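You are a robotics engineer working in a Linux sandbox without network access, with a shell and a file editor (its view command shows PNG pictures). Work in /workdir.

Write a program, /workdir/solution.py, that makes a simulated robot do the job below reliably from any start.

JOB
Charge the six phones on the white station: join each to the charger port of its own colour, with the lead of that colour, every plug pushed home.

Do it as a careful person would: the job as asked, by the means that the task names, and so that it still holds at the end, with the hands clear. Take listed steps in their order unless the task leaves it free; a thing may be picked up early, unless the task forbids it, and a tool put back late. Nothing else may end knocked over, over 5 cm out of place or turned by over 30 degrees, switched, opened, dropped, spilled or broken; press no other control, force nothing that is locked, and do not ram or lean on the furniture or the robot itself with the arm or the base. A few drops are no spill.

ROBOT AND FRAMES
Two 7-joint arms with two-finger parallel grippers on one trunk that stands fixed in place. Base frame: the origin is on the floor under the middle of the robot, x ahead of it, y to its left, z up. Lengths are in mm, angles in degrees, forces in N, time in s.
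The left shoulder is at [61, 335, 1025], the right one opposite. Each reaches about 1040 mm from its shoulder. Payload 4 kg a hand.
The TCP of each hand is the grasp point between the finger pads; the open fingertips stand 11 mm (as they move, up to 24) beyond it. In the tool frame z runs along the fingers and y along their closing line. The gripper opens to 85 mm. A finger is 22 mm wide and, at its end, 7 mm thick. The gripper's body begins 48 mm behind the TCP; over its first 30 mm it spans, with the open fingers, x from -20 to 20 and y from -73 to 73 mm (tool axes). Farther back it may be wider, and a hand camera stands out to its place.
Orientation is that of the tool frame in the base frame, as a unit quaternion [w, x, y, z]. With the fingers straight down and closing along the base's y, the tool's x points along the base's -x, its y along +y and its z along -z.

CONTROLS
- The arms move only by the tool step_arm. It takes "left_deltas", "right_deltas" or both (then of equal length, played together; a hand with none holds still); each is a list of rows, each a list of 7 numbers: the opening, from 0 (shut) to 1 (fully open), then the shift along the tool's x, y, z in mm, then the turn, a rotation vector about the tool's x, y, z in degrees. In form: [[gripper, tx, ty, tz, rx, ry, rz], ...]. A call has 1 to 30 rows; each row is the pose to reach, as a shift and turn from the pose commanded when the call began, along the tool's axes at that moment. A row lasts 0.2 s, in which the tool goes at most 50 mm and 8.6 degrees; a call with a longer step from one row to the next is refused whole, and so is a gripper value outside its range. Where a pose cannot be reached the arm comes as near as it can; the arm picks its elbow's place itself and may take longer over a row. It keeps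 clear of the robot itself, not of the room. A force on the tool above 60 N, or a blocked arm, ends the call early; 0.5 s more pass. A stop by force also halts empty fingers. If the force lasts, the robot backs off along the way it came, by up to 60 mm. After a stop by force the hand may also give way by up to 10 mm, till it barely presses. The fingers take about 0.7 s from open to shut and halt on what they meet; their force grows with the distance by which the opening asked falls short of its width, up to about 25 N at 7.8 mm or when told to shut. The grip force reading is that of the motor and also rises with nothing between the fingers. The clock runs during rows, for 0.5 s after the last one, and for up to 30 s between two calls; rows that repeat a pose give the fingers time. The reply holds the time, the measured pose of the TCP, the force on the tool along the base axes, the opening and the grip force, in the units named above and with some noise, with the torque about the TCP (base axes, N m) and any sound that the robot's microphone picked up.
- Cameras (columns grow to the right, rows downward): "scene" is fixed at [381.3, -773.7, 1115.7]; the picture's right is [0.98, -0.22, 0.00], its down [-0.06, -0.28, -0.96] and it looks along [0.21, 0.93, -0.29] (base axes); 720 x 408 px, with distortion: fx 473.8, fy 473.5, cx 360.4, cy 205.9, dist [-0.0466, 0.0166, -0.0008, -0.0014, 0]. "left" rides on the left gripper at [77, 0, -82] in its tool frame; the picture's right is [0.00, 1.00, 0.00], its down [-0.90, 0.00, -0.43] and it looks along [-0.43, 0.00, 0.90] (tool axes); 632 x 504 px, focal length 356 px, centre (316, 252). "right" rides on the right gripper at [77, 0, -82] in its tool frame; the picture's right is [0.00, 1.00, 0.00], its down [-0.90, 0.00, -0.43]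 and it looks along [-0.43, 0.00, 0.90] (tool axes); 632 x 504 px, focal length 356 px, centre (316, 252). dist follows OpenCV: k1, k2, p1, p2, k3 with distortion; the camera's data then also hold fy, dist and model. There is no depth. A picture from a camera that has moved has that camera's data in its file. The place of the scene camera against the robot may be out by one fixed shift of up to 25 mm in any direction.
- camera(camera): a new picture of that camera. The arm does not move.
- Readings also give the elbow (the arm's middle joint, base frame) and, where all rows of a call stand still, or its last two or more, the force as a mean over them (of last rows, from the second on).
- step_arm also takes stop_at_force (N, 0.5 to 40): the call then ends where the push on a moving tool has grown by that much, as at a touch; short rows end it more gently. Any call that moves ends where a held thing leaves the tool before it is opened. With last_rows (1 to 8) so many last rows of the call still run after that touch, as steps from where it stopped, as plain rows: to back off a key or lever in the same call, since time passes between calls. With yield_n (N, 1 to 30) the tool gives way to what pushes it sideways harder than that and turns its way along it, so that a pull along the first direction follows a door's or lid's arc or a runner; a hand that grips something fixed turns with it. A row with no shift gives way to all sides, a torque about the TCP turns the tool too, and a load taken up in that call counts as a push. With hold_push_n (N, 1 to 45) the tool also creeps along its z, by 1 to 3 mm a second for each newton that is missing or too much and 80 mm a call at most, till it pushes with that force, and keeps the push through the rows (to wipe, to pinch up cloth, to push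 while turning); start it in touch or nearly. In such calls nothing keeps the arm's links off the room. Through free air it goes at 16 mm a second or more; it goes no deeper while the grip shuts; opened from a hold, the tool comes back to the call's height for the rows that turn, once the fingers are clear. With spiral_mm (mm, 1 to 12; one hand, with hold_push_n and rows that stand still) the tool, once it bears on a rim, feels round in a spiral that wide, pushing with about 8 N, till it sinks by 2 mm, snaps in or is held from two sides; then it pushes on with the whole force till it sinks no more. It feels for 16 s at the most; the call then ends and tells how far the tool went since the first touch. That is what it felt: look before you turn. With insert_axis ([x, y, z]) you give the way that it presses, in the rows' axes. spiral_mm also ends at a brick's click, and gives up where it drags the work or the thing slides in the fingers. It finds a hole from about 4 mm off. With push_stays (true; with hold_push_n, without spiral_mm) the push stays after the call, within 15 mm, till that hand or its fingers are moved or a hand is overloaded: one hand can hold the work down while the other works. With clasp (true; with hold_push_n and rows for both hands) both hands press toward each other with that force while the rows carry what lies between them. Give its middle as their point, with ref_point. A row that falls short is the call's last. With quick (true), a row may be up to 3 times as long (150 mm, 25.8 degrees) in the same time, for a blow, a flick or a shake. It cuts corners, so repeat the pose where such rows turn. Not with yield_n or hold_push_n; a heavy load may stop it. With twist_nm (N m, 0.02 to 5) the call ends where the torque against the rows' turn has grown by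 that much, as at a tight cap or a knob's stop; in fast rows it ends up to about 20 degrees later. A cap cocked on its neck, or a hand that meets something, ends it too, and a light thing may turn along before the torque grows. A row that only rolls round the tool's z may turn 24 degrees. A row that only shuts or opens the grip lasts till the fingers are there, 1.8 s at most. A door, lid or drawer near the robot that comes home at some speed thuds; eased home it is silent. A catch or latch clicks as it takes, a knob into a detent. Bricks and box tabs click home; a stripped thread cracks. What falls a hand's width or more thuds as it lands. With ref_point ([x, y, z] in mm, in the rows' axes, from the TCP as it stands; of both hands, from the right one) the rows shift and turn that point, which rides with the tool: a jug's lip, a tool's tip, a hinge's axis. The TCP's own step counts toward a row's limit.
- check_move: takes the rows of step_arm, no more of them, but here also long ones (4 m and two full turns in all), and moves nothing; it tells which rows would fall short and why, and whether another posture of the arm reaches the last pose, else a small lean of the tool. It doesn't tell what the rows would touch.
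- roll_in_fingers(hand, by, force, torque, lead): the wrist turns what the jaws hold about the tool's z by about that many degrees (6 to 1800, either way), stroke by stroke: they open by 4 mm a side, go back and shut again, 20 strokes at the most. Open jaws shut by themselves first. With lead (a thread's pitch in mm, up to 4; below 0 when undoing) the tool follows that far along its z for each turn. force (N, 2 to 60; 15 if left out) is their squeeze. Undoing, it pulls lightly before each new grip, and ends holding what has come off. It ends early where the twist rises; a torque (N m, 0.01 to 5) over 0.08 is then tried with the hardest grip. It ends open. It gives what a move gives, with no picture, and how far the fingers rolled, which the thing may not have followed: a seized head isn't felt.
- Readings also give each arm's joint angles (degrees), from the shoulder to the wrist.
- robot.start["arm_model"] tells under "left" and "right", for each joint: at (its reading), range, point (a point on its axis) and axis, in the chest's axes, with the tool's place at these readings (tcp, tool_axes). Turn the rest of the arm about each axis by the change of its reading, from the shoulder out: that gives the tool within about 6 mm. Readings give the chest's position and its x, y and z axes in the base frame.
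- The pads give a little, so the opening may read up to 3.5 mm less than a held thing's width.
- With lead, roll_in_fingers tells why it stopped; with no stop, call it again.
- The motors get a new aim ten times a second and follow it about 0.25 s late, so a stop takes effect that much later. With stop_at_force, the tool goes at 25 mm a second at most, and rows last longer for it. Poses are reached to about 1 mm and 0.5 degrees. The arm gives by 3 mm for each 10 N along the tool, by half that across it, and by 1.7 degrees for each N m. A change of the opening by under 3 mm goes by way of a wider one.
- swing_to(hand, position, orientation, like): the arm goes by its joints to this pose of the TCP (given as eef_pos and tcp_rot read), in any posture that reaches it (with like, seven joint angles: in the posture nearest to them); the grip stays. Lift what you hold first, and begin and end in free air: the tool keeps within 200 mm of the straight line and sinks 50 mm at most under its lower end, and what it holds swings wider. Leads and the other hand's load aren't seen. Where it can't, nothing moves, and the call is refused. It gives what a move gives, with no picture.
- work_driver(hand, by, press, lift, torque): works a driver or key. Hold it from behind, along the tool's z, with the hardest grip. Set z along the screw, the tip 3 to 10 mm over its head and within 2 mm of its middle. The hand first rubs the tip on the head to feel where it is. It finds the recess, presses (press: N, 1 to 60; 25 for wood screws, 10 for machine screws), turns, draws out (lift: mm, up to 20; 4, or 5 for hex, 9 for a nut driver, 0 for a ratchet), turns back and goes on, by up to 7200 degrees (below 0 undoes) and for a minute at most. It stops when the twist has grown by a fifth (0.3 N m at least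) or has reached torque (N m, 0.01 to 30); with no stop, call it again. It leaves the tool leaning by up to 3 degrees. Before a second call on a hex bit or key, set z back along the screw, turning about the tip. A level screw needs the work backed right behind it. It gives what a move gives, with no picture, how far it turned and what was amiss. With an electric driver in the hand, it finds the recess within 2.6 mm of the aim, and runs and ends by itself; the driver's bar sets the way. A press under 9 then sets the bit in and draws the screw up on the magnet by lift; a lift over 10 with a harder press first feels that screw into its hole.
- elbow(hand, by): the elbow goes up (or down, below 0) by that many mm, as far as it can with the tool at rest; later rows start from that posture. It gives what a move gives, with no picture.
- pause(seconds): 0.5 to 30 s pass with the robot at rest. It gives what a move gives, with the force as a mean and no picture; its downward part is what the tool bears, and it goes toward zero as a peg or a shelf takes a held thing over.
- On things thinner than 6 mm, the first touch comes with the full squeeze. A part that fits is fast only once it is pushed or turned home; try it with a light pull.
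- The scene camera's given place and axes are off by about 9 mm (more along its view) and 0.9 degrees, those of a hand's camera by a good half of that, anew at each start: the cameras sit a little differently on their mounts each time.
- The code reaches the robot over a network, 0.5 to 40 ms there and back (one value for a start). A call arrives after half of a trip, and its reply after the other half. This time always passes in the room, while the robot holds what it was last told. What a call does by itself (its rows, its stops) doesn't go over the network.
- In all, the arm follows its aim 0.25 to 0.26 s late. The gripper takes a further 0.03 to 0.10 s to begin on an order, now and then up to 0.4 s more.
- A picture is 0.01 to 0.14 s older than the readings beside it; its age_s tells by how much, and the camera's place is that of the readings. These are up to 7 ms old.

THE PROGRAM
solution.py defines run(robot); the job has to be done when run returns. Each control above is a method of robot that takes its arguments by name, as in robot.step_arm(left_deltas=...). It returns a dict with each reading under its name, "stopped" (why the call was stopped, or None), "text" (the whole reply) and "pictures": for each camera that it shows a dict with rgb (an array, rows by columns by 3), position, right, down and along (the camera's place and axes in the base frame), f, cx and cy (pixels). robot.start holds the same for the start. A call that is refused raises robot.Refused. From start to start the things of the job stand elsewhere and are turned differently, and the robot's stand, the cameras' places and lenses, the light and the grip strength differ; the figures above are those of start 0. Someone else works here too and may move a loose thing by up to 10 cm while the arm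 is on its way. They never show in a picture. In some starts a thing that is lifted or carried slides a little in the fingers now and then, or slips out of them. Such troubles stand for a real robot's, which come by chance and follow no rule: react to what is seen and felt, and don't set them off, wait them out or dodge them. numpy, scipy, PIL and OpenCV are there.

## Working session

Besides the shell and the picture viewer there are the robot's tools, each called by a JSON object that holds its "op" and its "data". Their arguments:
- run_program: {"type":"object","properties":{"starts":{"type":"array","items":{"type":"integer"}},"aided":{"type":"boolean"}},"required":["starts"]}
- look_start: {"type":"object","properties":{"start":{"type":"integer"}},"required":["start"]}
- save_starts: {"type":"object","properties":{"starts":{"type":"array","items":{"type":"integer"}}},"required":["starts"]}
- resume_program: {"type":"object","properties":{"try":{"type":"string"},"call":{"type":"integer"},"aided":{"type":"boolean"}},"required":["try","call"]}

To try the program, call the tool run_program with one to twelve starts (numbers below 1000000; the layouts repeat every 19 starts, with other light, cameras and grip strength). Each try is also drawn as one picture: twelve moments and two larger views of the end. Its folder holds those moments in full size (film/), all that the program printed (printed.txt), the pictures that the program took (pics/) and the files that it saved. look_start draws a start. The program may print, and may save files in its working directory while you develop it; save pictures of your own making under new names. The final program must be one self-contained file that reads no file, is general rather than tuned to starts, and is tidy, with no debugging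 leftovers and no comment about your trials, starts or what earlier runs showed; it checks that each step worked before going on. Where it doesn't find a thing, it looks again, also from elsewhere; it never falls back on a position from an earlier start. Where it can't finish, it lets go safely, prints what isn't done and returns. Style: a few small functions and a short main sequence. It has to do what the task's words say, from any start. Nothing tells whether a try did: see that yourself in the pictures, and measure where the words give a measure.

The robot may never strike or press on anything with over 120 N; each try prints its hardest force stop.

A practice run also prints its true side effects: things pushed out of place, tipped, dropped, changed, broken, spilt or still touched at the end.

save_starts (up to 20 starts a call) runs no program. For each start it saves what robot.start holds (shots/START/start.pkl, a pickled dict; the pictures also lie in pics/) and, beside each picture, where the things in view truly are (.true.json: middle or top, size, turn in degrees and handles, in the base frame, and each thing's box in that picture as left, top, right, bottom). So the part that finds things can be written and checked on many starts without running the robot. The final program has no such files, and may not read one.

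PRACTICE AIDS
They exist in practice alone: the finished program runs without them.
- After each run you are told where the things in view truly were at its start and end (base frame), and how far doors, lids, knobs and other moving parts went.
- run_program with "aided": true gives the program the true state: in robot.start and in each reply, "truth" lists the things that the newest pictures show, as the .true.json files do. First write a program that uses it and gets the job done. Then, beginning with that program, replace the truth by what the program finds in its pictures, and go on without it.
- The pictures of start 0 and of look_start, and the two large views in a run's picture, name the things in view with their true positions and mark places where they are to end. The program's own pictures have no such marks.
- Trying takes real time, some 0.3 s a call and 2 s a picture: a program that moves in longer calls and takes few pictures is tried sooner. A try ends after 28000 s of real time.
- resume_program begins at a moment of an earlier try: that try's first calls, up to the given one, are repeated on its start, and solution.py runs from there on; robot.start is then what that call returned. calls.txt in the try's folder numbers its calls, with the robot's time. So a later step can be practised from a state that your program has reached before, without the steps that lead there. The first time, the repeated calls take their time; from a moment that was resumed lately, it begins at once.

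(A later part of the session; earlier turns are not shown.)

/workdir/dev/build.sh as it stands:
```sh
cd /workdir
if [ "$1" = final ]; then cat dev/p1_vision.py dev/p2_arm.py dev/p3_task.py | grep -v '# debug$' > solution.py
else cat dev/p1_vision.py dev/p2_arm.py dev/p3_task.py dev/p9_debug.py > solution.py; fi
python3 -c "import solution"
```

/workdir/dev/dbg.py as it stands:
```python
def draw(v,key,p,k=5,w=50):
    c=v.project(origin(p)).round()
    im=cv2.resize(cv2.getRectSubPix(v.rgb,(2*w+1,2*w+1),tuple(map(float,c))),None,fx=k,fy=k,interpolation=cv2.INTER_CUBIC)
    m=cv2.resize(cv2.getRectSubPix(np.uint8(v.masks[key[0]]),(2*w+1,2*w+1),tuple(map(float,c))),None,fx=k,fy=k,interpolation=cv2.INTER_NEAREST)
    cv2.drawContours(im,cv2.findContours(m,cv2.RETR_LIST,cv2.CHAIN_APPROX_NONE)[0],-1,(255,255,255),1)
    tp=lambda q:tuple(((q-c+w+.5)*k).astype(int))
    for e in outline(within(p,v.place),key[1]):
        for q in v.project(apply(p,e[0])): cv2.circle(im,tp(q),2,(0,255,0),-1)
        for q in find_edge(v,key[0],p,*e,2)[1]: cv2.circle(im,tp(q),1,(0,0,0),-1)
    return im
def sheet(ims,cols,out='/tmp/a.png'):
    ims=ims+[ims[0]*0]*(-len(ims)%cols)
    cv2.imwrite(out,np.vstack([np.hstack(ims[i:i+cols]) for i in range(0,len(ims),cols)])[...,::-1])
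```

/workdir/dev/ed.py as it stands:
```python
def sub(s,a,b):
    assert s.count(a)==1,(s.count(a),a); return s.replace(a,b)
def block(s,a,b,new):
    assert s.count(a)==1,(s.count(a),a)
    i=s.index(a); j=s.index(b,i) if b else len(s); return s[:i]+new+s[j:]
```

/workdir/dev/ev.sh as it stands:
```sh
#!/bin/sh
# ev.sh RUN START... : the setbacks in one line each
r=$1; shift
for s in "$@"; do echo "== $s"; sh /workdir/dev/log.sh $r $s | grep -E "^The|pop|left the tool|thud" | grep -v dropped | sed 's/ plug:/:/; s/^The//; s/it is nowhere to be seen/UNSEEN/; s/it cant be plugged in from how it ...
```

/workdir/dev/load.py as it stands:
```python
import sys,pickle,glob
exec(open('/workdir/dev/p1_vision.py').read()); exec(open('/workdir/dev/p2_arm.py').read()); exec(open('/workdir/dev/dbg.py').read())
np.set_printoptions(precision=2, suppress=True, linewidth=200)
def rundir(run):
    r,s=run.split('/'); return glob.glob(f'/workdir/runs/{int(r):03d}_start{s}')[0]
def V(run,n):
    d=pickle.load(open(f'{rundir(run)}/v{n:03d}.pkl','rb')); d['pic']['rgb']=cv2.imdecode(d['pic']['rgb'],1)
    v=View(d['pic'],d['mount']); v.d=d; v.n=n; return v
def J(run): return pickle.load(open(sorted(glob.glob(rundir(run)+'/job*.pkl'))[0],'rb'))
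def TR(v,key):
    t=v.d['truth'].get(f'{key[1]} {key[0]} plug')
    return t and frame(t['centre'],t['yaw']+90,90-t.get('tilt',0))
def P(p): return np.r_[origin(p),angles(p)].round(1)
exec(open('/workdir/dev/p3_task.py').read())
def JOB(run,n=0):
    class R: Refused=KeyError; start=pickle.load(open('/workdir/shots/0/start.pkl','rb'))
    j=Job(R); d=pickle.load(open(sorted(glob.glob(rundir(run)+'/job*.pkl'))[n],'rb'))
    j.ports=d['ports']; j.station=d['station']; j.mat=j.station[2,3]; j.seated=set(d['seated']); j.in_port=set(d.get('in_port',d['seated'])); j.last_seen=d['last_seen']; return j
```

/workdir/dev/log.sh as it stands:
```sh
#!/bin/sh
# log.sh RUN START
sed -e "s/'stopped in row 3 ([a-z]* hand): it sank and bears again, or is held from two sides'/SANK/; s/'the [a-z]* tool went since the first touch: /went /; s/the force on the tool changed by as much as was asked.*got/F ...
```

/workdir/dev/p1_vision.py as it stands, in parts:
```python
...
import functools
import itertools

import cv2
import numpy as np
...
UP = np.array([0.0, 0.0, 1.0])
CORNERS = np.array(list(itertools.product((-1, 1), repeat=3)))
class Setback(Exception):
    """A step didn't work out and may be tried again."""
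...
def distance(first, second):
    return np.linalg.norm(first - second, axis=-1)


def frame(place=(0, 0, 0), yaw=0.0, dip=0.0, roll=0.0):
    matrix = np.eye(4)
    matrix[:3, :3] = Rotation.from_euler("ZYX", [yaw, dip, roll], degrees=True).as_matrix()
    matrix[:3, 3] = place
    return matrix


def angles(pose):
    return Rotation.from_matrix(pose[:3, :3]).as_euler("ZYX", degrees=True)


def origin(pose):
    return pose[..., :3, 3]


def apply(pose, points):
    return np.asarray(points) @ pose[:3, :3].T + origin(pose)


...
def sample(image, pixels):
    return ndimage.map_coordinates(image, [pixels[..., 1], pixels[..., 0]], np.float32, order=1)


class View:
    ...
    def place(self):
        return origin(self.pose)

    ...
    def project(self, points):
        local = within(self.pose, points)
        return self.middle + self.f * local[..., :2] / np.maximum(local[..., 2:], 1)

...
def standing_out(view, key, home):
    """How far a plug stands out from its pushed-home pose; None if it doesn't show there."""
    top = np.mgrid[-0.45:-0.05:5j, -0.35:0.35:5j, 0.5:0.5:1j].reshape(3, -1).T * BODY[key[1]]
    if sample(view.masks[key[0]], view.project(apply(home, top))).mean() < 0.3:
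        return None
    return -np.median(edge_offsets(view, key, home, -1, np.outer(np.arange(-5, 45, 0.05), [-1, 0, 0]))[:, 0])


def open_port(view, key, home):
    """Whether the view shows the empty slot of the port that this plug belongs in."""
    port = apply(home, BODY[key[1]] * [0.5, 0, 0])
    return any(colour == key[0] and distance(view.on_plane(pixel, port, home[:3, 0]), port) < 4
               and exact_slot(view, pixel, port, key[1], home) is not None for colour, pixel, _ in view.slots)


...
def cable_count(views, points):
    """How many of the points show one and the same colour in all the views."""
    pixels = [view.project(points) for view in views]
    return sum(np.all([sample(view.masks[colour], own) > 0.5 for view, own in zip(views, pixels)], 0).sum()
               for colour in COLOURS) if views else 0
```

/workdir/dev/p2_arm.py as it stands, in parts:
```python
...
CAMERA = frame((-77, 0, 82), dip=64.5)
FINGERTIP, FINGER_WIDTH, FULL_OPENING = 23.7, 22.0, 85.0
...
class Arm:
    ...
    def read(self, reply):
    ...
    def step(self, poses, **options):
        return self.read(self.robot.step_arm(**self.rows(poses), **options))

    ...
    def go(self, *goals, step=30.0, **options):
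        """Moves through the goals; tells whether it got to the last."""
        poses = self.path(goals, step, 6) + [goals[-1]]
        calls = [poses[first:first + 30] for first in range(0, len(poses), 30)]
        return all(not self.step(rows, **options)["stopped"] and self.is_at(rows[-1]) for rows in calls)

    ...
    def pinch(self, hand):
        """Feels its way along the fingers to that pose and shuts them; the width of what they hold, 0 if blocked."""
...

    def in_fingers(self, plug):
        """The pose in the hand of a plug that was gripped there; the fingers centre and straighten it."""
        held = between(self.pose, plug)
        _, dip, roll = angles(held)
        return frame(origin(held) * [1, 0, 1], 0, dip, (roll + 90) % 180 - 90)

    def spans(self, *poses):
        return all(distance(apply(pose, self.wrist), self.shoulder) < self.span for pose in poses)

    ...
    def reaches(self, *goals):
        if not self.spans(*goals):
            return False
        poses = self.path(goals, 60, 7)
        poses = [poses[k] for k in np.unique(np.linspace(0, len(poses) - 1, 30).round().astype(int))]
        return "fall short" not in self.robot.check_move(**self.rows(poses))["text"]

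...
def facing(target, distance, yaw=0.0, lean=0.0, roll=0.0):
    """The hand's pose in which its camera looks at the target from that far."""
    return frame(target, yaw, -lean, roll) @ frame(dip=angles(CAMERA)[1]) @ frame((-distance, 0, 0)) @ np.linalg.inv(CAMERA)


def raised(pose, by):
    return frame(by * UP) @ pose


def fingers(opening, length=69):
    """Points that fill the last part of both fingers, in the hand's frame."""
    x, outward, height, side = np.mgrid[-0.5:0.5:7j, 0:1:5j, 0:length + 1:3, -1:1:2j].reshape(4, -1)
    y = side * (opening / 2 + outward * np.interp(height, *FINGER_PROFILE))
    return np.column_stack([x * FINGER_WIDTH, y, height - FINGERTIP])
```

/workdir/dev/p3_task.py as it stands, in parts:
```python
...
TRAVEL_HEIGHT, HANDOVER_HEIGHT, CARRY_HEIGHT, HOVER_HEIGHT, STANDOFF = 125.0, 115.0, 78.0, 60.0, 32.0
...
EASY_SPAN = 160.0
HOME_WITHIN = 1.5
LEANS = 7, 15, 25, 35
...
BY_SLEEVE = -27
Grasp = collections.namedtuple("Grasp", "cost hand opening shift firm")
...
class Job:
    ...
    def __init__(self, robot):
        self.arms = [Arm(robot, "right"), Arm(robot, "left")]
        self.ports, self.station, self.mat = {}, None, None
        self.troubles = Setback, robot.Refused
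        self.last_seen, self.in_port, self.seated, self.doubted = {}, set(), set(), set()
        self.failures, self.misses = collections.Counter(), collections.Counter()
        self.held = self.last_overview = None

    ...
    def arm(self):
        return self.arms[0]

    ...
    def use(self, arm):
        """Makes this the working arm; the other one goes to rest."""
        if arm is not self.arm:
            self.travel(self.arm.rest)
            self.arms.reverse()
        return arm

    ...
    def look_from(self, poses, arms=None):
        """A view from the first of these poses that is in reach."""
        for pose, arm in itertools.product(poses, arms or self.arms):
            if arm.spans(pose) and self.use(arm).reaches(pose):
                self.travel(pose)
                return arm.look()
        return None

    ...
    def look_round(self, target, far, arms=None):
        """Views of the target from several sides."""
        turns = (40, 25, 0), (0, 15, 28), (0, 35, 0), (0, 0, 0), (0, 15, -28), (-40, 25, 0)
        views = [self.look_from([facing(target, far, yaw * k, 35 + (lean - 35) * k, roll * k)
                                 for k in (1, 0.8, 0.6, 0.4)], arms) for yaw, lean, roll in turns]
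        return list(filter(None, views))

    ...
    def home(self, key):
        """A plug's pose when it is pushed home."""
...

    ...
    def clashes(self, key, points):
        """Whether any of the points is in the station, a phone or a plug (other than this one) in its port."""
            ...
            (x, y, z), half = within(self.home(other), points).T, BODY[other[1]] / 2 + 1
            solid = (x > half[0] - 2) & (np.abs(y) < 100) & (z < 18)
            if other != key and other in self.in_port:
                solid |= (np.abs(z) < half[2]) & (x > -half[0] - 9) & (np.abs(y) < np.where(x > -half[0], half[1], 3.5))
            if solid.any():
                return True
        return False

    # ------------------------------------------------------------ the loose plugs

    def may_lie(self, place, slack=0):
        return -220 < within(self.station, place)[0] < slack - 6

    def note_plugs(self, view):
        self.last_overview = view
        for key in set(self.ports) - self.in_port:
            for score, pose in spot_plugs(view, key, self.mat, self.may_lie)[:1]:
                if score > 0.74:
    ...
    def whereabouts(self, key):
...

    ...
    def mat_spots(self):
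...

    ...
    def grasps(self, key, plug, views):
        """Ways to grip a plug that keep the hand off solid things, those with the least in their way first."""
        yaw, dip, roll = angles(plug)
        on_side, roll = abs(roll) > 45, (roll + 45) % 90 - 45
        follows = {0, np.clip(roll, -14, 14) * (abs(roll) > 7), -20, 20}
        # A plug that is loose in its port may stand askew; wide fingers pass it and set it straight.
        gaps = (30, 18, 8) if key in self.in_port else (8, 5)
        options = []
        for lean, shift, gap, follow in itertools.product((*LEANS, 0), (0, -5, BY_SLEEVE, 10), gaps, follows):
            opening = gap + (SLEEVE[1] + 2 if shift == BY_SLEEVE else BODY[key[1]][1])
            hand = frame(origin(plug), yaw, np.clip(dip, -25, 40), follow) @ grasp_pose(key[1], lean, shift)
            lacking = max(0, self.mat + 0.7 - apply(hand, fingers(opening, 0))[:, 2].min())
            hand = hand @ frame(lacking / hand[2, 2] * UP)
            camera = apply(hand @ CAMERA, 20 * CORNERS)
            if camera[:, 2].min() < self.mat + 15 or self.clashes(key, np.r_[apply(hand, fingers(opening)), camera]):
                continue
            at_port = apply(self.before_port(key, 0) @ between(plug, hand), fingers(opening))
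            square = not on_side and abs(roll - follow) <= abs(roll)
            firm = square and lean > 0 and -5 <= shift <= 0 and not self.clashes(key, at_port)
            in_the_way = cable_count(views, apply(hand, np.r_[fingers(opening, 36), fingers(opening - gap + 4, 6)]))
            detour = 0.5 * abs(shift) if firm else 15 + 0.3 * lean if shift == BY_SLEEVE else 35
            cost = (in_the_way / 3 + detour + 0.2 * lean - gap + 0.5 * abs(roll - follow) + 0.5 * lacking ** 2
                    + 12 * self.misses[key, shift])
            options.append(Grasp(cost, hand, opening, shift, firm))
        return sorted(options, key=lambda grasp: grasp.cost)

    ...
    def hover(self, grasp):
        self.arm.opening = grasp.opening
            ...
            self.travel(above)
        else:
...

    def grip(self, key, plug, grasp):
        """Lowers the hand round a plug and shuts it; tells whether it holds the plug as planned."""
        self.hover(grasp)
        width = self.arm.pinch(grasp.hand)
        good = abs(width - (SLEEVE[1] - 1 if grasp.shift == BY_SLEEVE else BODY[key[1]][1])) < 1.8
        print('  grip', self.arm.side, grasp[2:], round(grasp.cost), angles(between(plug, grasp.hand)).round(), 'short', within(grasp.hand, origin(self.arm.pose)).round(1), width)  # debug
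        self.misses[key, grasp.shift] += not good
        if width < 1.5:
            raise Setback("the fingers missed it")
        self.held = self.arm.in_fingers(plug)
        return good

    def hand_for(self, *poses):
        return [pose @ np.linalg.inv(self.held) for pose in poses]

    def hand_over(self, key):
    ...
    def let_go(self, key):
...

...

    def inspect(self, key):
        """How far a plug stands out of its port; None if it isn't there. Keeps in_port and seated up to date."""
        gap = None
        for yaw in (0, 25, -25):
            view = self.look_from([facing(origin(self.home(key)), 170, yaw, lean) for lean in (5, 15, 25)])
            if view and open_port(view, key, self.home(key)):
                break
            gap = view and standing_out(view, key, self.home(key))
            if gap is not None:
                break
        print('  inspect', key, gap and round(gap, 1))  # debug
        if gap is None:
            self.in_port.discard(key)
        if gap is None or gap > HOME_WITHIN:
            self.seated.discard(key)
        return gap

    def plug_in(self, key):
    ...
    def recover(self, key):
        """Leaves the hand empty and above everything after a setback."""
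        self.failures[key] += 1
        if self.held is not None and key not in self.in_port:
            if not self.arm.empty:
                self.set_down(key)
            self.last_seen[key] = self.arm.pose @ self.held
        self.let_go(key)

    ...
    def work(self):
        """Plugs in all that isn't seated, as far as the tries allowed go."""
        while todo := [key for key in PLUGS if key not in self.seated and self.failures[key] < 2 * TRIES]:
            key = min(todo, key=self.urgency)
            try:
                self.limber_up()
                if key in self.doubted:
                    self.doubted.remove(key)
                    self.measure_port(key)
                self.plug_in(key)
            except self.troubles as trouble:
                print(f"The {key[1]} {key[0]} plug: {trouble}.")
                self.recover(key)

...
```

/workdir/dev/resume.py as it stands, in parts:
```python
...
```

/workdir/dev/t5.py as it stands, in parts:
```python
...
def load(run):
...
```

```bash
cd /workdir; sh dev/ev.sh 19 171 172 173 174 175 176 177 178 179 182 184; sh dev/log.sh 19 179 | grep -E "DROP|grip|^The" | awk '/DROP/{f=1} f' | head -70 | cut -c1-100
```

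```text
== 171
DROP redS 2 13 -29. 192. 75. 0.0|
== 172
DROP orangeL 1 3 -35. -102. 20. 0.0|# 291 565.9 heard: thud|DROP pinkL 16 71 -81. 8. 82. 0.3|DROP pinkL 2 0 -100. -23. 60. 0.0|DROP blueS 16 1 -65. 284. 68. 0.0|L blue: HOWLAY.|L blue: OTHER.|
== 173
DROP redL 2 11 -67. 98. 78. 0.0|DROP redL 2 0 -64. 110. 62. 0.1|# 301 588.8 heard: thud|DROP pinkL 16 11 -94. 285. 161. 0.1|
== 174
DROP purpleS 2 6 -33. -133. 77. 0.0|# 284 526.4 heard: thud|DROP pinkL 16 8 -90. 287. 137. 0.0|L pink: HOWLAY.|3 L blue: HOWLAY.|
== 175
DROP yellowL 2 2 -45. -55. 78. 0.0|DROP yellowL 2 15 -57. 106. 79. 0.0|DROP orangeL 2 9 -97. -17. 78. 0.1|DROP orangeL 2 3 -76. -3. 77. 0.0|DROP orangeS 2 3 -97. 19. 79. 0.1|
== 176
DROP purpleS 2 1 -39. -135. 77. 0.3|
== 177
DROP yellowS 16 2 -84. -140. 100. 0.0|S yellow: HOWLAY.|L yellow: the hands cant meet.|S yellow: MISSED.|7 L yellow: MISSED.|S yellow: UNSEEN.|S yellow: HOWLAY.|DROP orangeS 2 7 -77. -53. 78. 0.0|DROP orangeS 2 4 -53. -24. 78. 0.1|DROP blueS 16 12 -76. 280. 170. 0.1|DROP blueS 16 54 -61. 19. 79. 0.1|S blue: MISSED.|2 S blue: HOWLAY.|S orange: it didnt snap home.|
== 178
DROP redL 2 2 -72. 102. 77. 0.1|# 142 268 heard: thud|DROP yellowS 16 38 -62. 176. 204. 0.0|DROP yellowS 2 11 -79. 165. 78. 0.0|DROP purpleS 2 6 -31. -134. 78. 0.1|DROP orangeS 2 13 -46. -149. 78. 0.2|5 S orange: NOREACH.|
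== 179
DROP redS 2 10 -28. 156. 77. 0.0|DROP redL 2 20 -55. 102. 78. 0.1|DROP purpleL 2 9 -64. -154. 77. 0.0|# 347 671.5 heard: thud|DROP blueS 16 14 -77. 278. 186. 0.0|4 S blue: UNSEEN.|S blue: it is no longer where it was.|S blue: UNSEEN.|S blue: NOREACH.|8 L blue: MISSED.|S pink: SLID.|6 S blue: MISSED.|S blue: HOWLAY.|
== 182
DROP purpleL 2 11 -62. -158. 78. 0.0|
== 184
# 265 524.8 heard: thud|DROP pinkL 16 11 -93. 285. 161. 0.0|L pink: HOWLAY.|DROP blueS 16 8 -82. 284. 137. 0.1|3 S blue: MISSED.|2 S blue: HOWLAY.|S blue: MISSED.|DROP blueS 2 11 -38. 58. 78. 0.1|3 S blue: MISSED.|
The DROP redS 2 10 -28. 156. 77. 0.0
TheS red plug: dropped.
 grip left 20.5 0 True -5 0. -15. -0. short -0.2 -0.4 0.5 12.3
 grip left 24 0 True 1 0. -7. -2. short 0.1 -0.7 3.8 16.3
The DROP redL 2 20 -55. 102. 78. 0.1
TheL red plug: dropped.
 grip left 24 0 True -6 0. -7. -1. short 0.8 0.1 0.2 16.0
 grip right 20.5 0 True -3 -1. -15. 3. short 0.5 0.9 0.6 12.5
 grip left 24 0 True -6 -0. -7. 1. short -0.6 0.3 0.6 16.1
 grip left 24 0 True -5 0. -7. -0. short -0.2 0. 0.6 16.0
The DROP purpleL 2 9 -64. -154. 77. 0.0
TheL purple plug: dropped.
 grip left 24 0 True -3 0. -7. -0. short 0.6 -0.1 0.6 16.0
 grip left 20.5 0 True -6 -0. -7. 0. short -0.3 -0.3 0.7 12.8
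 grip left 24 0 True 5 0. -7. -0. short -0.2 0.3 0.8 16.0
 grip left 20.5 0 True -3 -1. -15. 2. short 0.7 -0.7 0.6 12.5
 grip left 24 0 True -6 -0. -7. 0. short 0.4 2.2 0.1 16.0
 grip left 20.5 0 True -4 0. -7. -3. short 0.1 0.3 0.6 12.4
The DROP blueS 16 14 -77. 278. 186. 0.0
TheS blue plug: dropped.
TheS blue plug: it is nowhere to be seen.
TheS blue plug: it is nowhere to be seen.
TheS blue plug: it is nowhere to be seen.
TheS blue plug: it is nowhere to be seen.
TheS blue plug: it is no longer where it was.
TheS blue plug: it is nowhere to be seen.
TheS blue plug: no hand reaches it.
 grip left 24 0 True 59 0. -25. -0. short 1.4 -0.2 7.5 0
TheL blue plug: the fingers missed it.
 grip left 24 10 False 39 0. -0. 3. short 0. -0.2 7.4 0
TheL blue plug: the fingers missed it.
 grip left 14.6 -27 False 42 -0. -15. 1. short -0.2 -2.4 3.9 0.5
TheL blue plug: the fingers missed it.
 grip left 21 0 True 49 -0. -7. 0. short -1.2 -0.7 7.1 0
TheL blue plug: the fingers missed it.
 grip left 21 -5 True 53 -0. -7. 1. short -0.3 -0.7 6.7 0
TheL blue plug: the fingers missed it.
 grip left 24 10 False 50 -0. 0. 2. short 0.4 0.1 7.2 0
TheL blue plug: the fingers missed it.
 grip left 24 -5 True 37 -0. -35. 1. short 1.3 1.7 6.3 0
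TheL blue plug: the fingers missed it.
 grip left 24 0 True 32 0. -7. -0. short -0.9 -0.8 7.3 0
TheL blue plug: the fingers missed it.
 grip left 20.5 0 True 10 -3. -6. 30. short 0.1 -0.7 0.1 13.4
TheS pink plug: it has slid in the fingers.
 grip left 14.6 -27 False 8 0. 0. -88. short 0.3 0.9 -0.5 4.8
 grip left 17.5 0 True 1 -0. -7. 0. short 0. -0.2 6.1 0
TheS blue plug: the fingers missed it.
 grip left 20.5 0 True 15 1. -7. -4. short -0.5 0.1 6.3 0
TheS blue plug: the fingers missed it.
 grip left 17.5 -5 True 19 0. -7. -4. short -1. -0.1 6.1 0
TheS blue plug: the fingers missed it.
 grip left 17.5 0 True 26 -0. -7. 1. short 0.7 0.4 5.1 0
TheS blue plug: the fingers missed it.
 grip left 17.5 -5 True 29 -0. -7. 1. short 0.2 -0.3 5.2 0
TheS blue plug: the fingers missed it.
 grip left 17.5 0 True 40 -1. -7. 5. short 0.8 -0.6 6.3 0
TheS blue plug: the fingers missed it.
 grip left 20.5 10 False 29 0. -7. -1. short -0.4 0.1 0.4 12.4
TheS blue plug: it cant be plugged in from how it lay.
 grip left 24 -5 True 21 -0. -7. 1. short 0.5 -0.2 0.7 15.8
 grip left 20.5 -5 True 30 1. -7. -10. short 0.2 0.6 0.1 12.8
 grip left 20.5 0 True -7 0. -7. -0. short 0.4 0.4 0.3 12.3
```

```bash
cd /workdir; cat > /tmp/e.py <<'E'
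exec(open('/workdir/dev/ed.py').read())
f='/workdir/dev/p2_arm.py'; s=open(f).read()
s=sub(s,'''    def in_fingers(self, plug):
''','''    def spread(self, opening):
        """Opens the fingers while they bear on what blocked them, which draws that aside."""
        self.opening = opening
        self.step([self.pose] * 4, hold_push_n=4)

    def in_fingers(self, plug):
''')
open(f,'w').write(s)
f='/workdir/dev/p3_task.py'; s=open(f).read()
s=sub(s,'HOME_WITHIN = 1.5','HOME_WITHIN = 1.0')
s=sub(s,'''        if width < 1.5:
            raise Setback("the fingers missed it")
''','''        if width < 1.5:
            wider = grasp.opening + 26
            if not (self.arm.empty or self.clashes(None, apply(self.arm.pose, fingers(wider))) or key in self.in_port):
                self.arm.spread(wider)
                print('  spread')  # debug
                self.arm.go(raised(self.arm.pose, 25), step=15)
            raise Setback("the fingers missed it")
''')
s=block(s,'''        gap = None
        for yaw in (0, 25, -25):''',"        print('  inspect'",'''        gaps = []
        for yaw in (0, 25, -25):
            view = self.look_from([facing(origin(self.home(key)), 170, yaw, lean) for lean in (5, 15, 25)])
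            if view and open_port(view, key, self.home(key)):
                gaps = []
                break
            if view and (gap := standing_out(view, key, self.home(key))) is not None:
                gaps.append(gap)
                if max(gaps) < HOME_WITHIN:
                    break
        gap = statistics.median_low(gaps) if gaps else None
''')
open(f,'w').write(s)
f='/workdir/dev/p1_vision.py'; s=open(f).read()
s=sub(s,'import itertools\n','import itertools\nimport statistics\n')
open(f,'w').write(s)
E
python3 /tmp/e.py; for s in 177 179 184; do sh dev/log.sh 19 $s | grep -E "plug_in|missed" | grep -B1 missed | grep plug_in | tr '\n' '|'; echo; done
```

```text
261 v=37 plug_in yellowS|328 v=57 plug_in yellowL|379 v=71 plug_in yellowL|440 v=89 plug_in yellowL|495 v=105 plug_in yellowL|510 v=108 plug_in yellowL|568 v=125 plug_in yellowL|646 v=148 plug_in yellowL|1042 v=226 plug_in blueS|
690 v=170 plug_in blueL|731 v=181 plug_in blueL|752 v=186 plug_in blueL|768 v=189 plug_in blueL|798 v=197 plug_in blueL|825 v=204 plug_in blueL|858 v=213 plug_in blueL|923 v=231 plug_in blueL|996 v=243 plug_in blueS|1028 v=246 plug_in blueS|1075 v=249 plug_in blueS|1114 v=252 plug_in blueS|1161 v=255 plug_in blueS|1200 v=258 plug_in blueS|
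385 v=77 plug_in blueS|419 v=81 plug_in blueS|451 v=85 plug_in blueS|563 v=104 plug_in blueS|621 v=114 plug_in blueS|636 v=117 plug_in blueS|651 v=120 plug_in blueS|
```

```bash
cd /workdir; python3 dev/resume.py 19/179 690 "PLUGS[:] = [k for k in PLUGS if k[0]=='blue']; TRIES=3
_u = Job.urgency
Job.urgency = lambda self, k: (self.failures[k] // TRIES, k[1] != 'large')
Job.verify = lambda self: True"
```

```text
/workdir/runs/019_start179/job0690.pkl
```

{"op": "resume_program", "data": {"try": "019_start179", "call": 690, "aided": true}}

```text
start 179: the program ran to its end; ended at 1854 s after 355 calls; force stops 0; side effects: none; picture: runs/021_start179/film.png
truly, at the start (base frame, mm): red lead middle [545.0, 50.0, 770.0]; large red plug middle [525.0, 144.0, 772.0], turned 0.0 degrees; small red plug middle [565.0, 141.0, 771.0], turned 0.0 degrees; yellow lead middle [473.0, -163.0, 770.0]; large yellow plug middle [453.0, -69.0, 772.0], turned 0.0 degrees; small yellow plug middle [493.0, -72.0, 771.0], turned 0.0 degrees; blue lead middle [545.0, 263.0, 770.0]; large blue plug middle [525.0, 357.0, 772.0], turned 0.0 degrees; small blue plug middle [565.0, 354.0, 771.0], turned 0.0 degrees; pink lead middle [473.0, 263.0, 770.0]; large pink plug middle [453.0, 357.0, 772.0], turned 0.0 degrees; small pink plug middle [493.0, 354.0, 771.0], turned 0.0 degrees; purple lead middle [545.0, -163.0, 770.0]; large purple plug middle [525.0, -69.0, 772.0], turned 0.0 degrees; small purple plug middle [565.0, -72.0, 771.0], turned 0.0 degrees; orange lead middle [473.0, 50.0, 770.0]
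truly, at the end (base frame, mm): red lead middle [529.0, 241.0, 787.0]; large red plug middle [587.0, 172.0, 788.0], turned -92.0 degrees; small red plug middle [611.0, 290.0, 823.0], turned -89.0 degrees; yellow lead middle [533.0, 207.0, 789.0]; large yellow plug middle [587.0, 240.0, 788.0], turned -89.0 degrees; small yellow plug middle [611.0, 203.0, 823.0], turned -91.0 degrees; blue lead middle [535.0, 223.0, 798.0]; large blue plug middle [489.0, 374.0, 772.0], turned 172.0 degrees; small blue plug middle [611.0, 114.0, 824.0], turned -90.0 degrees; pink lead middle [513.0, 211.0, 782.0]; large pink plug middle [587.0, 104.0, 788.0], turned -91.0 degrees; small pink plug middle [458.0, 356.0, 774.0], turned 19.0 degrees; purple lead middle [514.0, -78.0, 789.0]; large purple plug middle [587.0, -100.0, 788.0], turned -89.0 degrees; small purple plug middle [611.0, -63.0, 823.0], turned -90.0 degrees; orange lead middle [528.0, -95.0, 797.0]
0 drops 9 setbacks ['Not plugged in: large blue plug.\n'] real 1094 sim 1854.3 pics 59
```

```bash
cd /workdir; sh dev/log.sh 21 179 | cut -c1-120
```

```text
691 v=0 plug_in blueL
 m 1 2 blueL 0.6 506. 375.7 774.6 -130.3 0.7 25.4 514 379 772 93 0
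 m 1 3 blueL 0.59 507.1 373.4 773.3 -3.7 4.8 -7.1 514 379 772 93 0
 m 4 5 blueL 0.62 502.3 378.7 783.5 -134.7 -19.7 23. 514 379 772 93 0
 m 6 7 blueL 0.62 506.5 374.9 776.4 -128. -9.3 5.2 514 379 772 93 0
 m 6 8 blueL 0.61 507.6 373.8 773. -0.9 4.7 -4.8 514 379 772 93 0
 route 2
 m 6 7 12 blueL 0.6 508.2 375. 774.1 -124.5 -5.2 2.6 514 379 772 93 0
 route 2
 # 733 1404.7 "row 6 left: FORCE"
 # 734 force left -1.7 4.4 13.7 519.3 392.3 803.6
 grip left 24 -5 True 21 1. -25. -3. short 0.8 -0.7 10.6 5.0
 # 735 1407.2 "row 2 left: FORCE"
TheL blue plug: it slipped out of the fingers.
737 v=12 plug_in blueL
 m 13 14 blueL 0.58 509.9 370.5 773.1 -5.8 -1.2 -0.3 517 375 772 86 0
 m 15 16 blueL 0.6 510.8 370.8 774.3 -8.7 12. -5.4 517 375 772 86 0
 m 17 18 blueL 0.51 513. 372.6 769. -6.5 -4.1 -5. 517 375 772 86 0
 m 17 19 blueL 0.6 511.8 371.6 773.4 -4.1 12.7 0. 517 375 772 86 0
 m 17 20 blueL 0.56 490. 358.6 798.3 141.6 2.6 29. 517 375 772 86 0
 m 21 22 blueL 0.55 517.4 376.7 769.8 82.7 2.7 -7.2 517 375 772 86 0
 route 16
 m 15 16 25 blueL 0.59 511.2 370.4 774.6 -5.1 14.9 -1.4 517 375 772 86 0
 route 0
 grip left 14.6 -27 False 35 -1. -25. 2. short 0.8 0.2 -0.2 0.0
TheL blue plug: the fingers missed it.
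785 v=25 plug_in blueL
 m 26 27 blueL 0.59 511.8 371.3 773.6 -5.4 11.1 -0.9 517 375 772 86 0
 m 26 28 blueL 0.7 603.3 25. 784.5 -102.5 -16.1 43.4 517 375 772 86 0
 m 26 29 blueL 0.72 602.4 26.3 785.3 -100. -13.5 41.7 517 375 772 86 0
 m 30 31 blueL 0.6 511.9 371.4 773.6 -6. 10.4 -2.4 517 375 772 86 0
 m 32 33 blueL 0.73 518.2 375.8 769.9 86.8 -0.1 0.1 517 375 772 86 0
 route 16
 m 32 33 34 blueL 0.77 516.8 374.8 772. 85.9 1.3 -1.1 517 375 772 86 0
 route 16
 # 816 1569.2 "row 5 left: FORCE"
 grip left 21 0 True 55 -0. -7. 1. short -0.9 -0.5 6.6 0
 # 817 force left -0.5 0.6 4.5 518.3 371.3 796.5
 spread
TheL blue plug: the fingers missed it.
820 v=34 plug_in blueS
 m 35 36 blueS 0.66 514.5 376.6 773. 87.2 -0.8 -0.7 493 378 773 124 6
 route 16
 m 35 37 38 blueS 0.82 491.3 378.5 772.7 123.7 6.6 0.9 493 378 773 124 6
 route 2
 # 852 1609 "row 4 left: FORCE"
 grip left 17.5 0 True 10 0. -7. -1. short -0.4 -0.4 6.6 0
 # 853 force left 0.1 2 3.9 493.6 376.7 797.8
 spread
TheS blue plug: the fingers missed it.
856 v=38 plug_in blueS
 m 39 40 blueS 0.61 512. 372.9 777.2 89.8 -8.4 -4.4 493 378 773 124 6
 route 16
 m 39 41 42 blueS 0.82 491.2 378.6 772.5 123.5 7.3 -1.6 493 378 773 124 6
 route 2
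 # 896 1646.7 "row 4 left: FORCE"
 grip left 17.5 0 True 21 -0. -7. 2. short 0.1 -0.9 6.8 0
 # 897 force left 2.2 0.8 4 493.8 377 797.4
 spread
TheS blue plug: the fingers missed it.
900 v=42 plug_in blueS
 m 43 44 blueS 0.78 491.7 378.9 771.7 123.1 8.1 1.2 493 378 773 124 6
 route 16
 m 43 44 45 blueS 0.79 491.3 378.7 772.1 123.4 8.2 -0.8 493 378 773 124 6
 route 2
 # 945 1686.1 "row 4 left: FORCE"
 grip left 17.5 -5 True 29 -0. -7. 1. short -0.5 0.6 6.4 0
 spread
TheS blue plug: the fingers missed it.
949 v=45 plug_in blueL
 m 46 47 blueL 0.77 516.9 375.4 771.4 87.7 -0.1 -0.9 517 376 772 87 0
 route 16
 m 46 47 48 blueL 0.79 516.4 375.2 771.8 87.4 0.3 -0.9 517 376 772 87 0
 route 16
 # 962 1725 "row 5 left: FORCE"
 grip left 21 0 True 46 -0. -7. 1. short -0.1 -0.2 6.3 0
 # 963 force left -0.3 0.3 4.4 516.1 371.8 796.6
 spread
TheL blue plug: the fingers missed it.
966 v=48 plug_in blueL
 m 49 50 blueL 0.77 516.9 375.9 770.7 87.7 1.1 0.2 517 376 772 88 0
 route 16
 m 49 50 51 blueL 0.81 516.3 375.4 771.5 87.7 1.3 -0.7 517 376 772 88 0
 route 16
 # 979 1757.6 "row 5 left: FORCE"
 grip left 21 0 True 41 -0. -7. 1. short 0.7 -1. 6.3 0
 spread
TheL blue plug: the fingers missed it.
983 v=51 plug_in blueL
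 m 52 53 blueS 0.73 513.6 374.9 776.6 87. 2.8 -4.3 488 378 773 124 7
 route 16
 m 52 53 54 blueL 0.88 516.5 375.3 771.8 87.9 1.1 -1.9 517 376 772 88 0
 route 16
 # 996 1789 "row 5 left: FORCE"
 grip left 24 -5 True 26 -0. -7. 2. short -1.1 -0.4 4.4 0
 spread
TheL blue plug: the fingers missed it.
1000 v=54 plug_in blueS
 route 16
 m 55 56 57 blueS 0.89 476.7 379.5 772.5 121.2 5.3 0.5 478 379 773 121 6
 route 2
 grip left 20.5 -5 True 8 0. -7. -1. short 0.4 -0.3 -0. 12.2
 hold -1.7 -1 -0.1 0.03
 # 1039 1845 went 6.6 0 1.4 heard: snap SANK
Not plugged in:L blue plug.
```

```bash
cd /workdir; python3 dev/show.py 21/179 3 1.3 1:130,80,500,380 2:130,80,500,380 34:130,80,500,380 38:130,80,500,380 48:130,80,500,380 57:130,80,500,380
```

```text
(no output)
```

View /tmp/a.png

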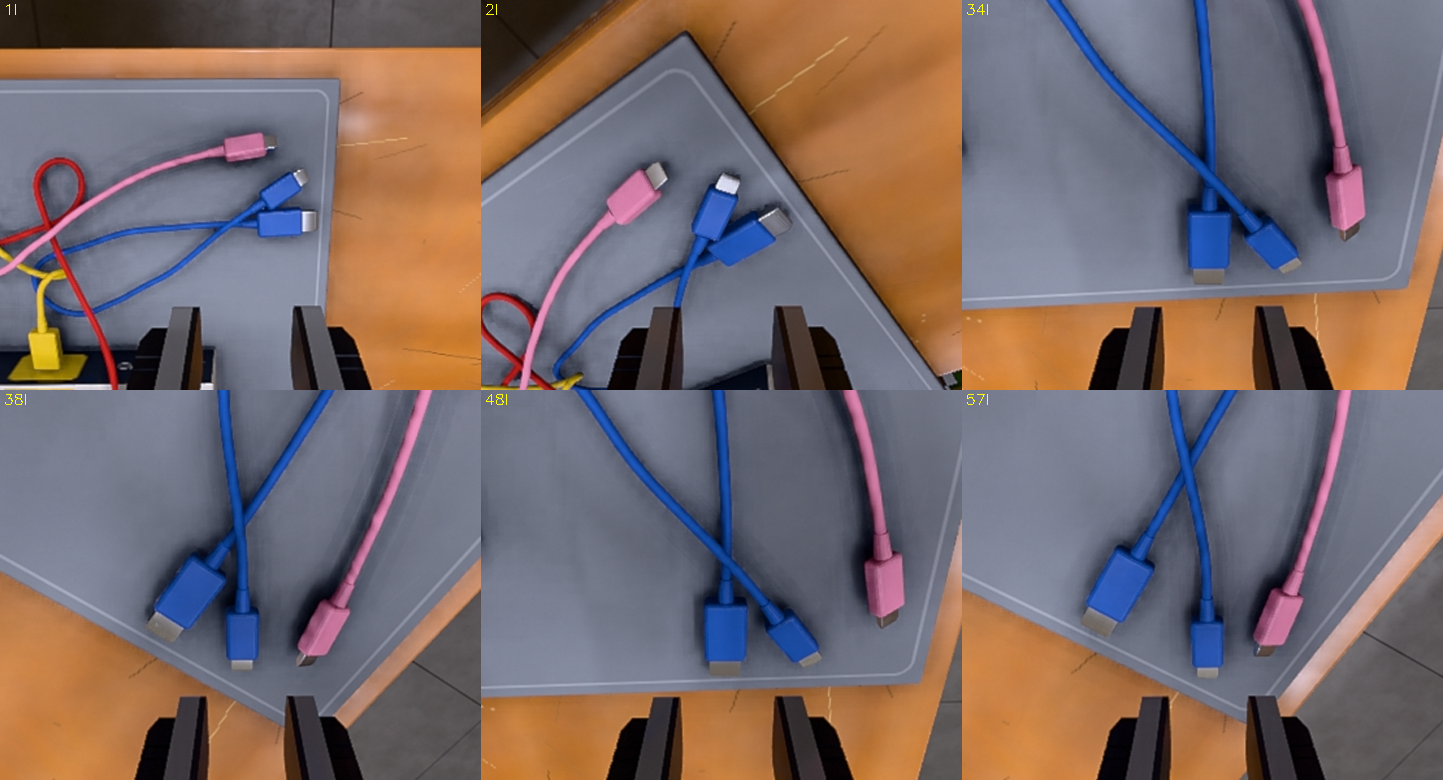

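```bash
cd /workdir; cp dev/p2_v19.py dev/p2_arm.py; cat > /tmp/e.py <<'E'
exec(open('/workdir/dev/ed.py').read())
f='/workdir/dev/p3_task.py'; s=open(f).read()
s=block(s,'''            wider = grasp.opening + 26''','''            raise Setback("the fingers missed it")''','')
s=sub(s,'''        self.failures, self.misses = collections.Counter(), collections.Counter()
''','''        self.failures, self.misses, self.stuck = [collections.Counter() for _ in range(3)]
''')
s=sub(s,'''            lacking = max(0, self.mat + 0.7 - apply(hand, fingers(opening, 0))[:, 2].min())
            hand = hand @ frame(lacking / hand[2, 2] * UP)
            camera = apply(hand @ CAMERA, 20 * CORNERS)
            if camera[:, 2].min() < self.mat + 15 or self.clashes(key, np.r_[apply(hand, fingers(opening)), camera]):
                continue
''','''            lacking = self.too_low(hand, opening)
            hand = hand @ frame(lacking / hand[2, 2] * UP)
            if not self.has_room(key, hand, opening):
                continue
''')
s=sub(s,'''    # ------------------------------------------------------------ the loose plugs
''','''    def too_low(self, hand, opening):
        """How far the hand has to rise for its fingers to clear the mat."""
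        return max(0, self.mat + 0.7 - apply(hand, fingers(opening, 0))[:, 2].min())

    def has_room(self, key, hand, opening):
        camera = apply(hand @ CAMERA, 20 * CORNERS)
        return camera[:, 2].min() > self.mat + 15 and not self.clashes(key, np.r_[apply(hand, fingers(opening)), camera])

    # ------------------------------------------------------------ the loose plugs
''')
s=sub(s,'''    def inspect(self, key):
''','''    def draw_out(self, key):
        """Draws a plug that can't be made out or gripped by its cable to where the fingers have room."""
        near, opening = origin(self.whereabouts(key)) * [1, 1, 0] + self.mat * UP, 14
        views = self.look_round(near, 230)
        hands = [pose @ frame(dip=-lean) @ frame((FINGERTIP - 6) * UP)
                 for pose in find_cable(views, key[0], near) for lean in (0, 15)]
        hands = [raised(hand, self.too_low(hand, opening)) for hand in hands]
        hands = sorted((hand for hand in hands if self.has_room(key, hand, 2 * opening)), key=lambda hand: (
            distance(origin(hand), near) + cable_count(views[:3], apply(hand, fingers(opening, 36)))))
        for hand, arm in itertools.product(hands[:12], list(self.arms)):
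            spots = self.mat_spots()
            goal = frame(spots[distance(spots, apply(hand, [-60, 0, 0])).argmin()] + 60 * UP, *angles(hand))
            if arm.spans(hand, goal) and self.use(arm).reaches(hand @ frame(HOVER_HEIGHT * UP), hand, goal):
                self.hover(Grasp(0, hand, opening, BY_SLEEVE, False))
                if arm.pinch(hand) > 0.8:
                    arm.go(raised(hand, 15), goal, step=5, stop_at_force=3)
                    self.last_seen[key] = hand
                print('  draw out', len(views), len(hands), near.round(), origin(hand).round(), angles(hand).round(), origin(goal).round(), origin(arm.pose).round(), arm.width)  # debug
                self.let_go(key)
                return

    def inspect(self, key):
''')
s=sub(s,'''        self.failures[key] += 1
''','''        self.failures[key] += 1
        self.stuck[key] = self.stuck[key] + 1 if self.held is None and key not in self.in_port else 0
''')
s=sub(s,'''                self.plug_in(key)
''','''                if self.stuck[key] > 1:
                    del self.stuck[key]
                    self.draw_out(key)
                self.plug_in(key)
''')
open(f,'w').write(s)
f='/workdir/dev/p1_vision.py'; s=open(f).read()
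s+='''

def find_cable(views, colour, near):
    """Poses on single, straight stretches of that colour's cable round a spot on the mat, with x toward it."""
    grid = near + np.mgrid[-120:121:2, -120:121:2, 2:60:2].reshape(3, -1).T
    votes = sum(sample(view.masks[colour], view.project(grid)) > 0.5 for view in views)
    points = grid[votes >= max(3, len(views) - 1)] if views else []
    for point in points[::5]:
        stretch = points[distance(points, point) < 14]
        spread, axes = np.linalg.eigh(np.cov(stretch.T, bias=True))
        x, y, z = axes[:, 2] * np.sign(axes[:, 2] @ (near - point))
        if spread[1] < 6 and spread[2] > 40 and abs(z) < 0.6 and distance(point[:2], near[:2]) > 45:
            yield frame(stretch.mean(0), *np.degrees([np.arctan2(y, x), -np.arcsin(z)]))
'''
open(f,'w').write(s)
E
python3 /tmp/e.py; python3 dev/resume.py 19/179 690 "PLUGS[:] = [k for k in PLUGS if k[0]=='blue']; TRIES=2
_p2 = Job.prepare
def _p3(self): _p2(self); self.stuck['blue','small']=2
Job.prepare=_p3
Job.urgency = lambda self, k: (self.failures[k] // TRIES, k[1] == 'large')
Job.verify = lambda self: True"
```

```text
/workdir/runs/019_start179/job0690.pkl
```

{"op": "resume_program", "data": {"try": "019_start179", "call": 690, "aided": true}}

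```text
start 179: the program ran to its end; ended at 1971 s after 358 calls; force stops 0; side effects: none; picture: runs/022_start179/film.png
truly, at the start (base frame, mm): red lead middle [545.0, 50.0, 770.0]; large red plug middle [525.0, 144.0, 772.0], turned 0.0 degrees; small red plug middle [565.0, 141.0, 771.0], turned 0.0 degrees; yellow lead middle [473.0, -163.0, 770.0]; large yellow plug middle [453.0, -69.0, 772.0], turned 0.0 degrees; small yellow plug middle [493.0, -72.0, 771.0], turned 0.0 degrees; blue lead middle [545.0, 263.0, 770.0]; large blue plug middle [525.0, 357.0, 772.0], turned 0.0 degrees; small blue plug middle [565.0, 354.0, 771.0], turned 0.0 degrees; pink lead middle [473.0, 263.0, 770.0]; large pink plug middle [453.0, 357.0, 772.0], turned 0.0 degrees; small pink plug middle [493.0, 354.0, 771.0], turned 0.0 degrees; purple lead middle [545.0, -163.0, 770.0]; large purple plug middle [525.0, -69.0, 772.0], turned 0.0 degrees; small purple plug middle [565.0, -72.0, 771.0], turned 0.0 degrees; orange lead middle [473.0, 50.0, 770.0]
truly, at the end (base frame, mm): red lead middle [527.0, 243.0, 788.0]; large red plug middle [587.0, 172.0, 788.0], turned -92.0 degrees; small red plug middle [611.0, 289.0, 823.0], turned -89.0 degrees; yellow lead middle [533.0, 208.0, 790.0]; large yellow plug middle [587.0, 240.0, 788.0], turned -91.0 degrees; small yellow plug middle [611.0, 203.0, 823.0], turned -90.0 degrees; blue lead middle [502.0, 136.0, 780.0]; large blue plug middle [587.0, 36.0, 789.0], turned -90.0 degrees; small blue plug middle [397.0, 203.0, 728.0], turned 62.0 degrees; pink lead middle [512.0, 208.0, 781.0]; large pink plug middle [587.0, 104.0, 788.0], turned -91.0 degrees; small pink plug middle [470.0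, 358.0, 775.0], turned 5.0 degrees; purple lead middle [514.0, -78.0, 790.0]; large purple plug middle [587.0, -100.0, 788.0], turned -89.0 degrees; small purple plug middle [611.0, -63.0, 823.0], turned -90.0 degrees; orange lead middle [528.0, -95.0, 797.0]
0 drops 6 setbacks ['Not plugged in: small blue plug.\n'] real 1204 sim 1970.7 pics 94
```

```bash
cd /workdir; sh dev/log.sh 22 179 | cut -c1-120
```

```text
709 v=6 plug_in blueS
 m 10 11 blueS 0.51 510.5 372.5 772.5 2.3 -1.4 -1.2 496 377 773 122 9
 m 10 12 blueS 0.51 510.6 372.5 772.4 -0.8 -1. -4.8 496 377 773 122 9
 m 14 15 blueS 0.45 510.9 371.1 771.5 4.1 -9.5 10.5 496 377 773 122 9
TheS blue plug: it is nowhere to be seen.
740 v=15 plug_in blueS
 m 17 18 blueS 0 None 496 377 773 122 9
 m 20 21 blueS 0.51 510.6 373. 772.1 -2.1 -2. -5. 496 377 773 122 9
 m 23 24 blueS 0.49 509.6 372. 774. -3.7 2.4 -3.1 496 377 773 122 9
TheS blue plug: it is nowhere to be seen.
771 v=24 plug_in blueL
 m 25 26 blueL 0.6 505.2 375.3 777.7 -138.7 -12.5 36. 514 379 772 93 0
 m 25 27 blueL 0.59 505.5 374.1 774.7 -2.9 -5.6 -8.6 514 379 772 93 0
 m 28 29 blueL 0.61 503.7 377.6 780.4 -131.1 -8.1 29. 514 379 772 93 0
 m 30 31 blueL 0.6 504.7 372. 775.7 -10.8 2. -13.1 514 379 772 93 0
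 m 30 32 blueL 0.61 507.9 373.9 772.7 -1.2 3.7 -5.3 514 379 772 93 0
 route 2
 m 30 32 36 blueL 0.59 507.5 374.5 772.7 -2.4 -1.3 -7.3 514 379 772 93 0
 route 0
 # 813 1509.3 "row 5 left: FORCE"
 grip left 14.6 -27 False 60 0. -15. -0. short 0.2 -0.5 4.5 0
TheL blue plug: the fingers missed it.
815 v=36 plug_in blueL
 m 37 38 blueL 0.6 505.2 376. 777.6 -130.6 -4.7 25.7 514 379 772 93 0
 m 37 39 blueL 0.6 507.8 374.3 772.5 -2.5 3.1 -6.3 514 379 772 93 0
 m 40 41 blueL 0.61 505.2 376.5 778.3 -132.2 -7.4 29.7 514 379 772 93 0
 m 42 43 blueL 0.58 507.7 374.8 772.9 1.5 -0.1 -1.5 514 379 772 93 0
 m 44 45 blueL 0.31 509.2 375.4 772.1 130.6 -7.3 -48.2 514 379 772 93 0
 route 2
 m 40 41 48 blueL 0.59 507. 375.6 774.4 -128.5 2.4 -2.3 514 379 772 93 0
 route 2
 # 858 1593.9 row 2 left: the held thing left the tool
 grip left 24 -5 True 26 -2. -35. 3. short 1.3 -0.2 6.6 0.0
TheL blue plug: the fingers missed it.
879 v=54 plug_in blueS
 m 55 56 blueS 0.52 590.7 30.9 802. -87. 2.4 11.1 497 376 773 124 8
 m 57 58 blueS 0.73 610.6 42.5 802. 93.1 -3.5 50.4 497 376 773 124 8
 m 57 59 blueS 0.73 602.4 46.6 810.6 84. 6.6 51.4 497 376 773 124 8
 m 57 60 blueS 0.7 613.3 41.5 799. 98.4 -9.3 49.6 497 376 773 124 8
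 m 61 62 blueS 0.58 601.8 37.8 811.8 85.8 4.4 46.4 497 376 773 124 8
 m 61 63 blueS 0.72 606. 27.9 806.7 -83.1 8.3 -52.3 497 376 773 124 8
 m 61 64 blueS 0.69 608.6 42.5 804.2 98.8 -9.9 49. 497 376 773 124 8
 m 65 66 blueS 0.54 510.7 365.6 777.9 -9. 1.2 -10.2 497 376 773 124 8
 m 65 67 blueS 0.49 510.6 369.7 774.1 -134.3 16.5 8. 497 376 773 124 8
 m 69 70 blueS 0.53 511.9 366.9 775.5 -16.4 -10. -23.5 497 376 773 124 8
TheS blue plug: it is nowhere to be seen.
931 v=70 plug_in blueS
 m 71 72 blueS 0.6 604.7 33.8 808.3 -79.7 10.7 -47.6 497 376 773 124 8
 m 73 74 blueS 0.56 602.9 52.6 786.6 -5.7 49.5 88.5 497 376 773 124 8
 m 75 76 blueS 0.64 605. 39.7 808.1 73.5 16.9 43.7 497 376 773 124 8
 m 77 78 blueS 0.71 609.9 29.8 802.7 -92.3 -1.9 -46.4 497 376 773 124 8
 m 77 79 blueS 0.67 610.1 28.6 801.8 -116.2 -27.2 -40.6 497 376 773 124 8
 m 77 80 blueS 0.56 601.2 38.8 784.1 87.7 2.6 -9. 497 376 773 124 8
 m 82 83 blueS 0.55 512.7 366.7 774.7 -11.3 -2.5 -13.6 497 376 773 124 8
TheS blue plug: it is nowhere to be seen.
 draw out 5 44 505. 376. 767. 538. 323. 794. 131. -20. -0. 554. 280. 827. 554. 280. 827. 2.5
1002 v=88 plug_in blueL
 m 89 90 blueL 0.6 512.2 347.9 782.9 -79.8 16. 57.6 520 372 772 99 0
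 m 89 91 blueS 0.76 515.8 372.9 778.2 98.4 0.4 -0.5 516 344 775 133 14
 route 16
 m 89 91 92 blueL 0.83 519.5 371.6 771.7 98.7 0.2 -1.8 520 372 772 99 0
 route 2
 # 1034 1943 "row 5 left: FORCE"
 grip left 24 0 True -5 -0. -7. 2. short 0.7 -0.1 2.6 16.0
 hold -0.8 1 0.1 0.02
 # 1042 1961.3 went 9.1 -0.2 1.9 heard: snap SANK
Not plugged in:S blue plug.
```

```bash
cd /workdir; grep -E "^(69[0-9]|70[0-9]|87[0-9]) " runs/022_start179/all.log | cut -c1-110 | grep -v step_arm; cat > /tmp/t.py <<'E'
exec(open('/workdir/dev/load.py').read())
import time
j=JOB('22/179'); key=('blue','small')
d=pickle.load(open('/workdir/runs/019_start179/job0690.pkl','rb')); print(P(d['last_seen'][key]), P(j.station))
for ns,near in [(range(1,7),origin(d['last_seen'][key])),(range(49,55),np.array([507,375,0.])),(range(84,89),np.array([505,376,0.]))]:
    vs=[V('22/179',n) for n in ns]; near=near*[1,1,0]+j.mat*UP; t=time.time()
    c=list(find_cable(vs,'blue',near)); print(len(c),time.time()-t,[ (v.d['side'][0], v.place.round()) for v in vs])
    grid = near + np.mgrid[-120:121:2, -120:121:2, 2:60:2].reshape(3, -1).T
    votes = sum(sample(view.masks['blue'], view.project(grid)) > 0.5 for view in vs); print(np.bincount(votes))
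    for p in c[::3]: print('  ',P(p))
E
python3 /tmp/t.py; python3 dev/show.py 22/179 3 0.7 49 50 51 52 53 54
```

```text
692 0 check_move l None None None None []
694 1329.0 camera l None None None None []
695 1329.0 check_move l None None None None []
697 1332.0 camera l None None None None []
698 1332.0 check_move l None None None None []
700 1334.6 camera l None None None None []
701 1334.6 check_move l None None None None []
703 1337.4 camera l None None None None []
704 1337.4 check_move l None None None None []
706 1339.8 camera l None None None None []
707 1339.8 check_move l None None None None []
709 1342.8 camera l None None None None []
870 1610.6 camera l None None None None []
871 1610.6 check_move l None None None None []
873 1613.3 camera l None None None None []
874 1613.3 check_move l None None None None []
876 1615.8 camera l None None None None []
877 1615.8 check_move l None None None None []
879 1618.8 camera l None None None None []
[ 589.4   41.9  803.3 -101.7  -14.    64.6] [599.2  70.1 767.3  -0.    0.    0. ]
0 0.5908284187316895 [('l', array([456., -73., 905.])), ('l', array([446., -53., 911.])), ('l', array([391.,  39., 874.])), ('l', array([490.,  41., 970.])), ('l', array([445., 134., 911.])), ('l', array([453., 153., 907.]))]
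[347190  31551  20211   9476   9738   4647   1776]
0 0.14461398124694824 [('l', array([455., -72., 906.])), ('l', array([446., -55., 911.])), ('l', array([392.,  41., 874.])), ('l', array([489.,  40., 968.])), ('l', array([446., 134., 914.])), ('l', array([453., 153., 906.]))]
[419633   3769   1187]
31 0.3100306987762451 [('l', array([371., 262., 906.])), ('l', array([362., 281., 912.])), ('l', array([404., 375., 968.])), ('l', array([361., 468., 913.])), ('l', array([369., 488., 907.]))]
[389727  18607  10762   2199   1384   1910]
   [523.4 270.3 771.5 114.   -4.    0. ]
   [534.1 328.4 771.5 131.   -4.3   0. ]
   [537.8 323.9 771.2 129.5  -2.9   0. ]
   [542.2 318.2 770.9 125.1  -0.5   0. ]
   [546.6 311.5 770.9 121.1  -0.1   0. ]
   [552.3 301.4 770.9 118.3  -1.    0. ]
   [550.6 304.9 770.8 118.9  -1.    0. ]
   [555.6 295.6 770.6 118.5  -1.2   0. ]
   [561.2 285.1 770.6 117.    0.8   0. ]
   [564.3 278.7 770.7 115.3   0.9   0. ]
   [567.9 270.6 770.7 110.1   0.9   0. ]
```

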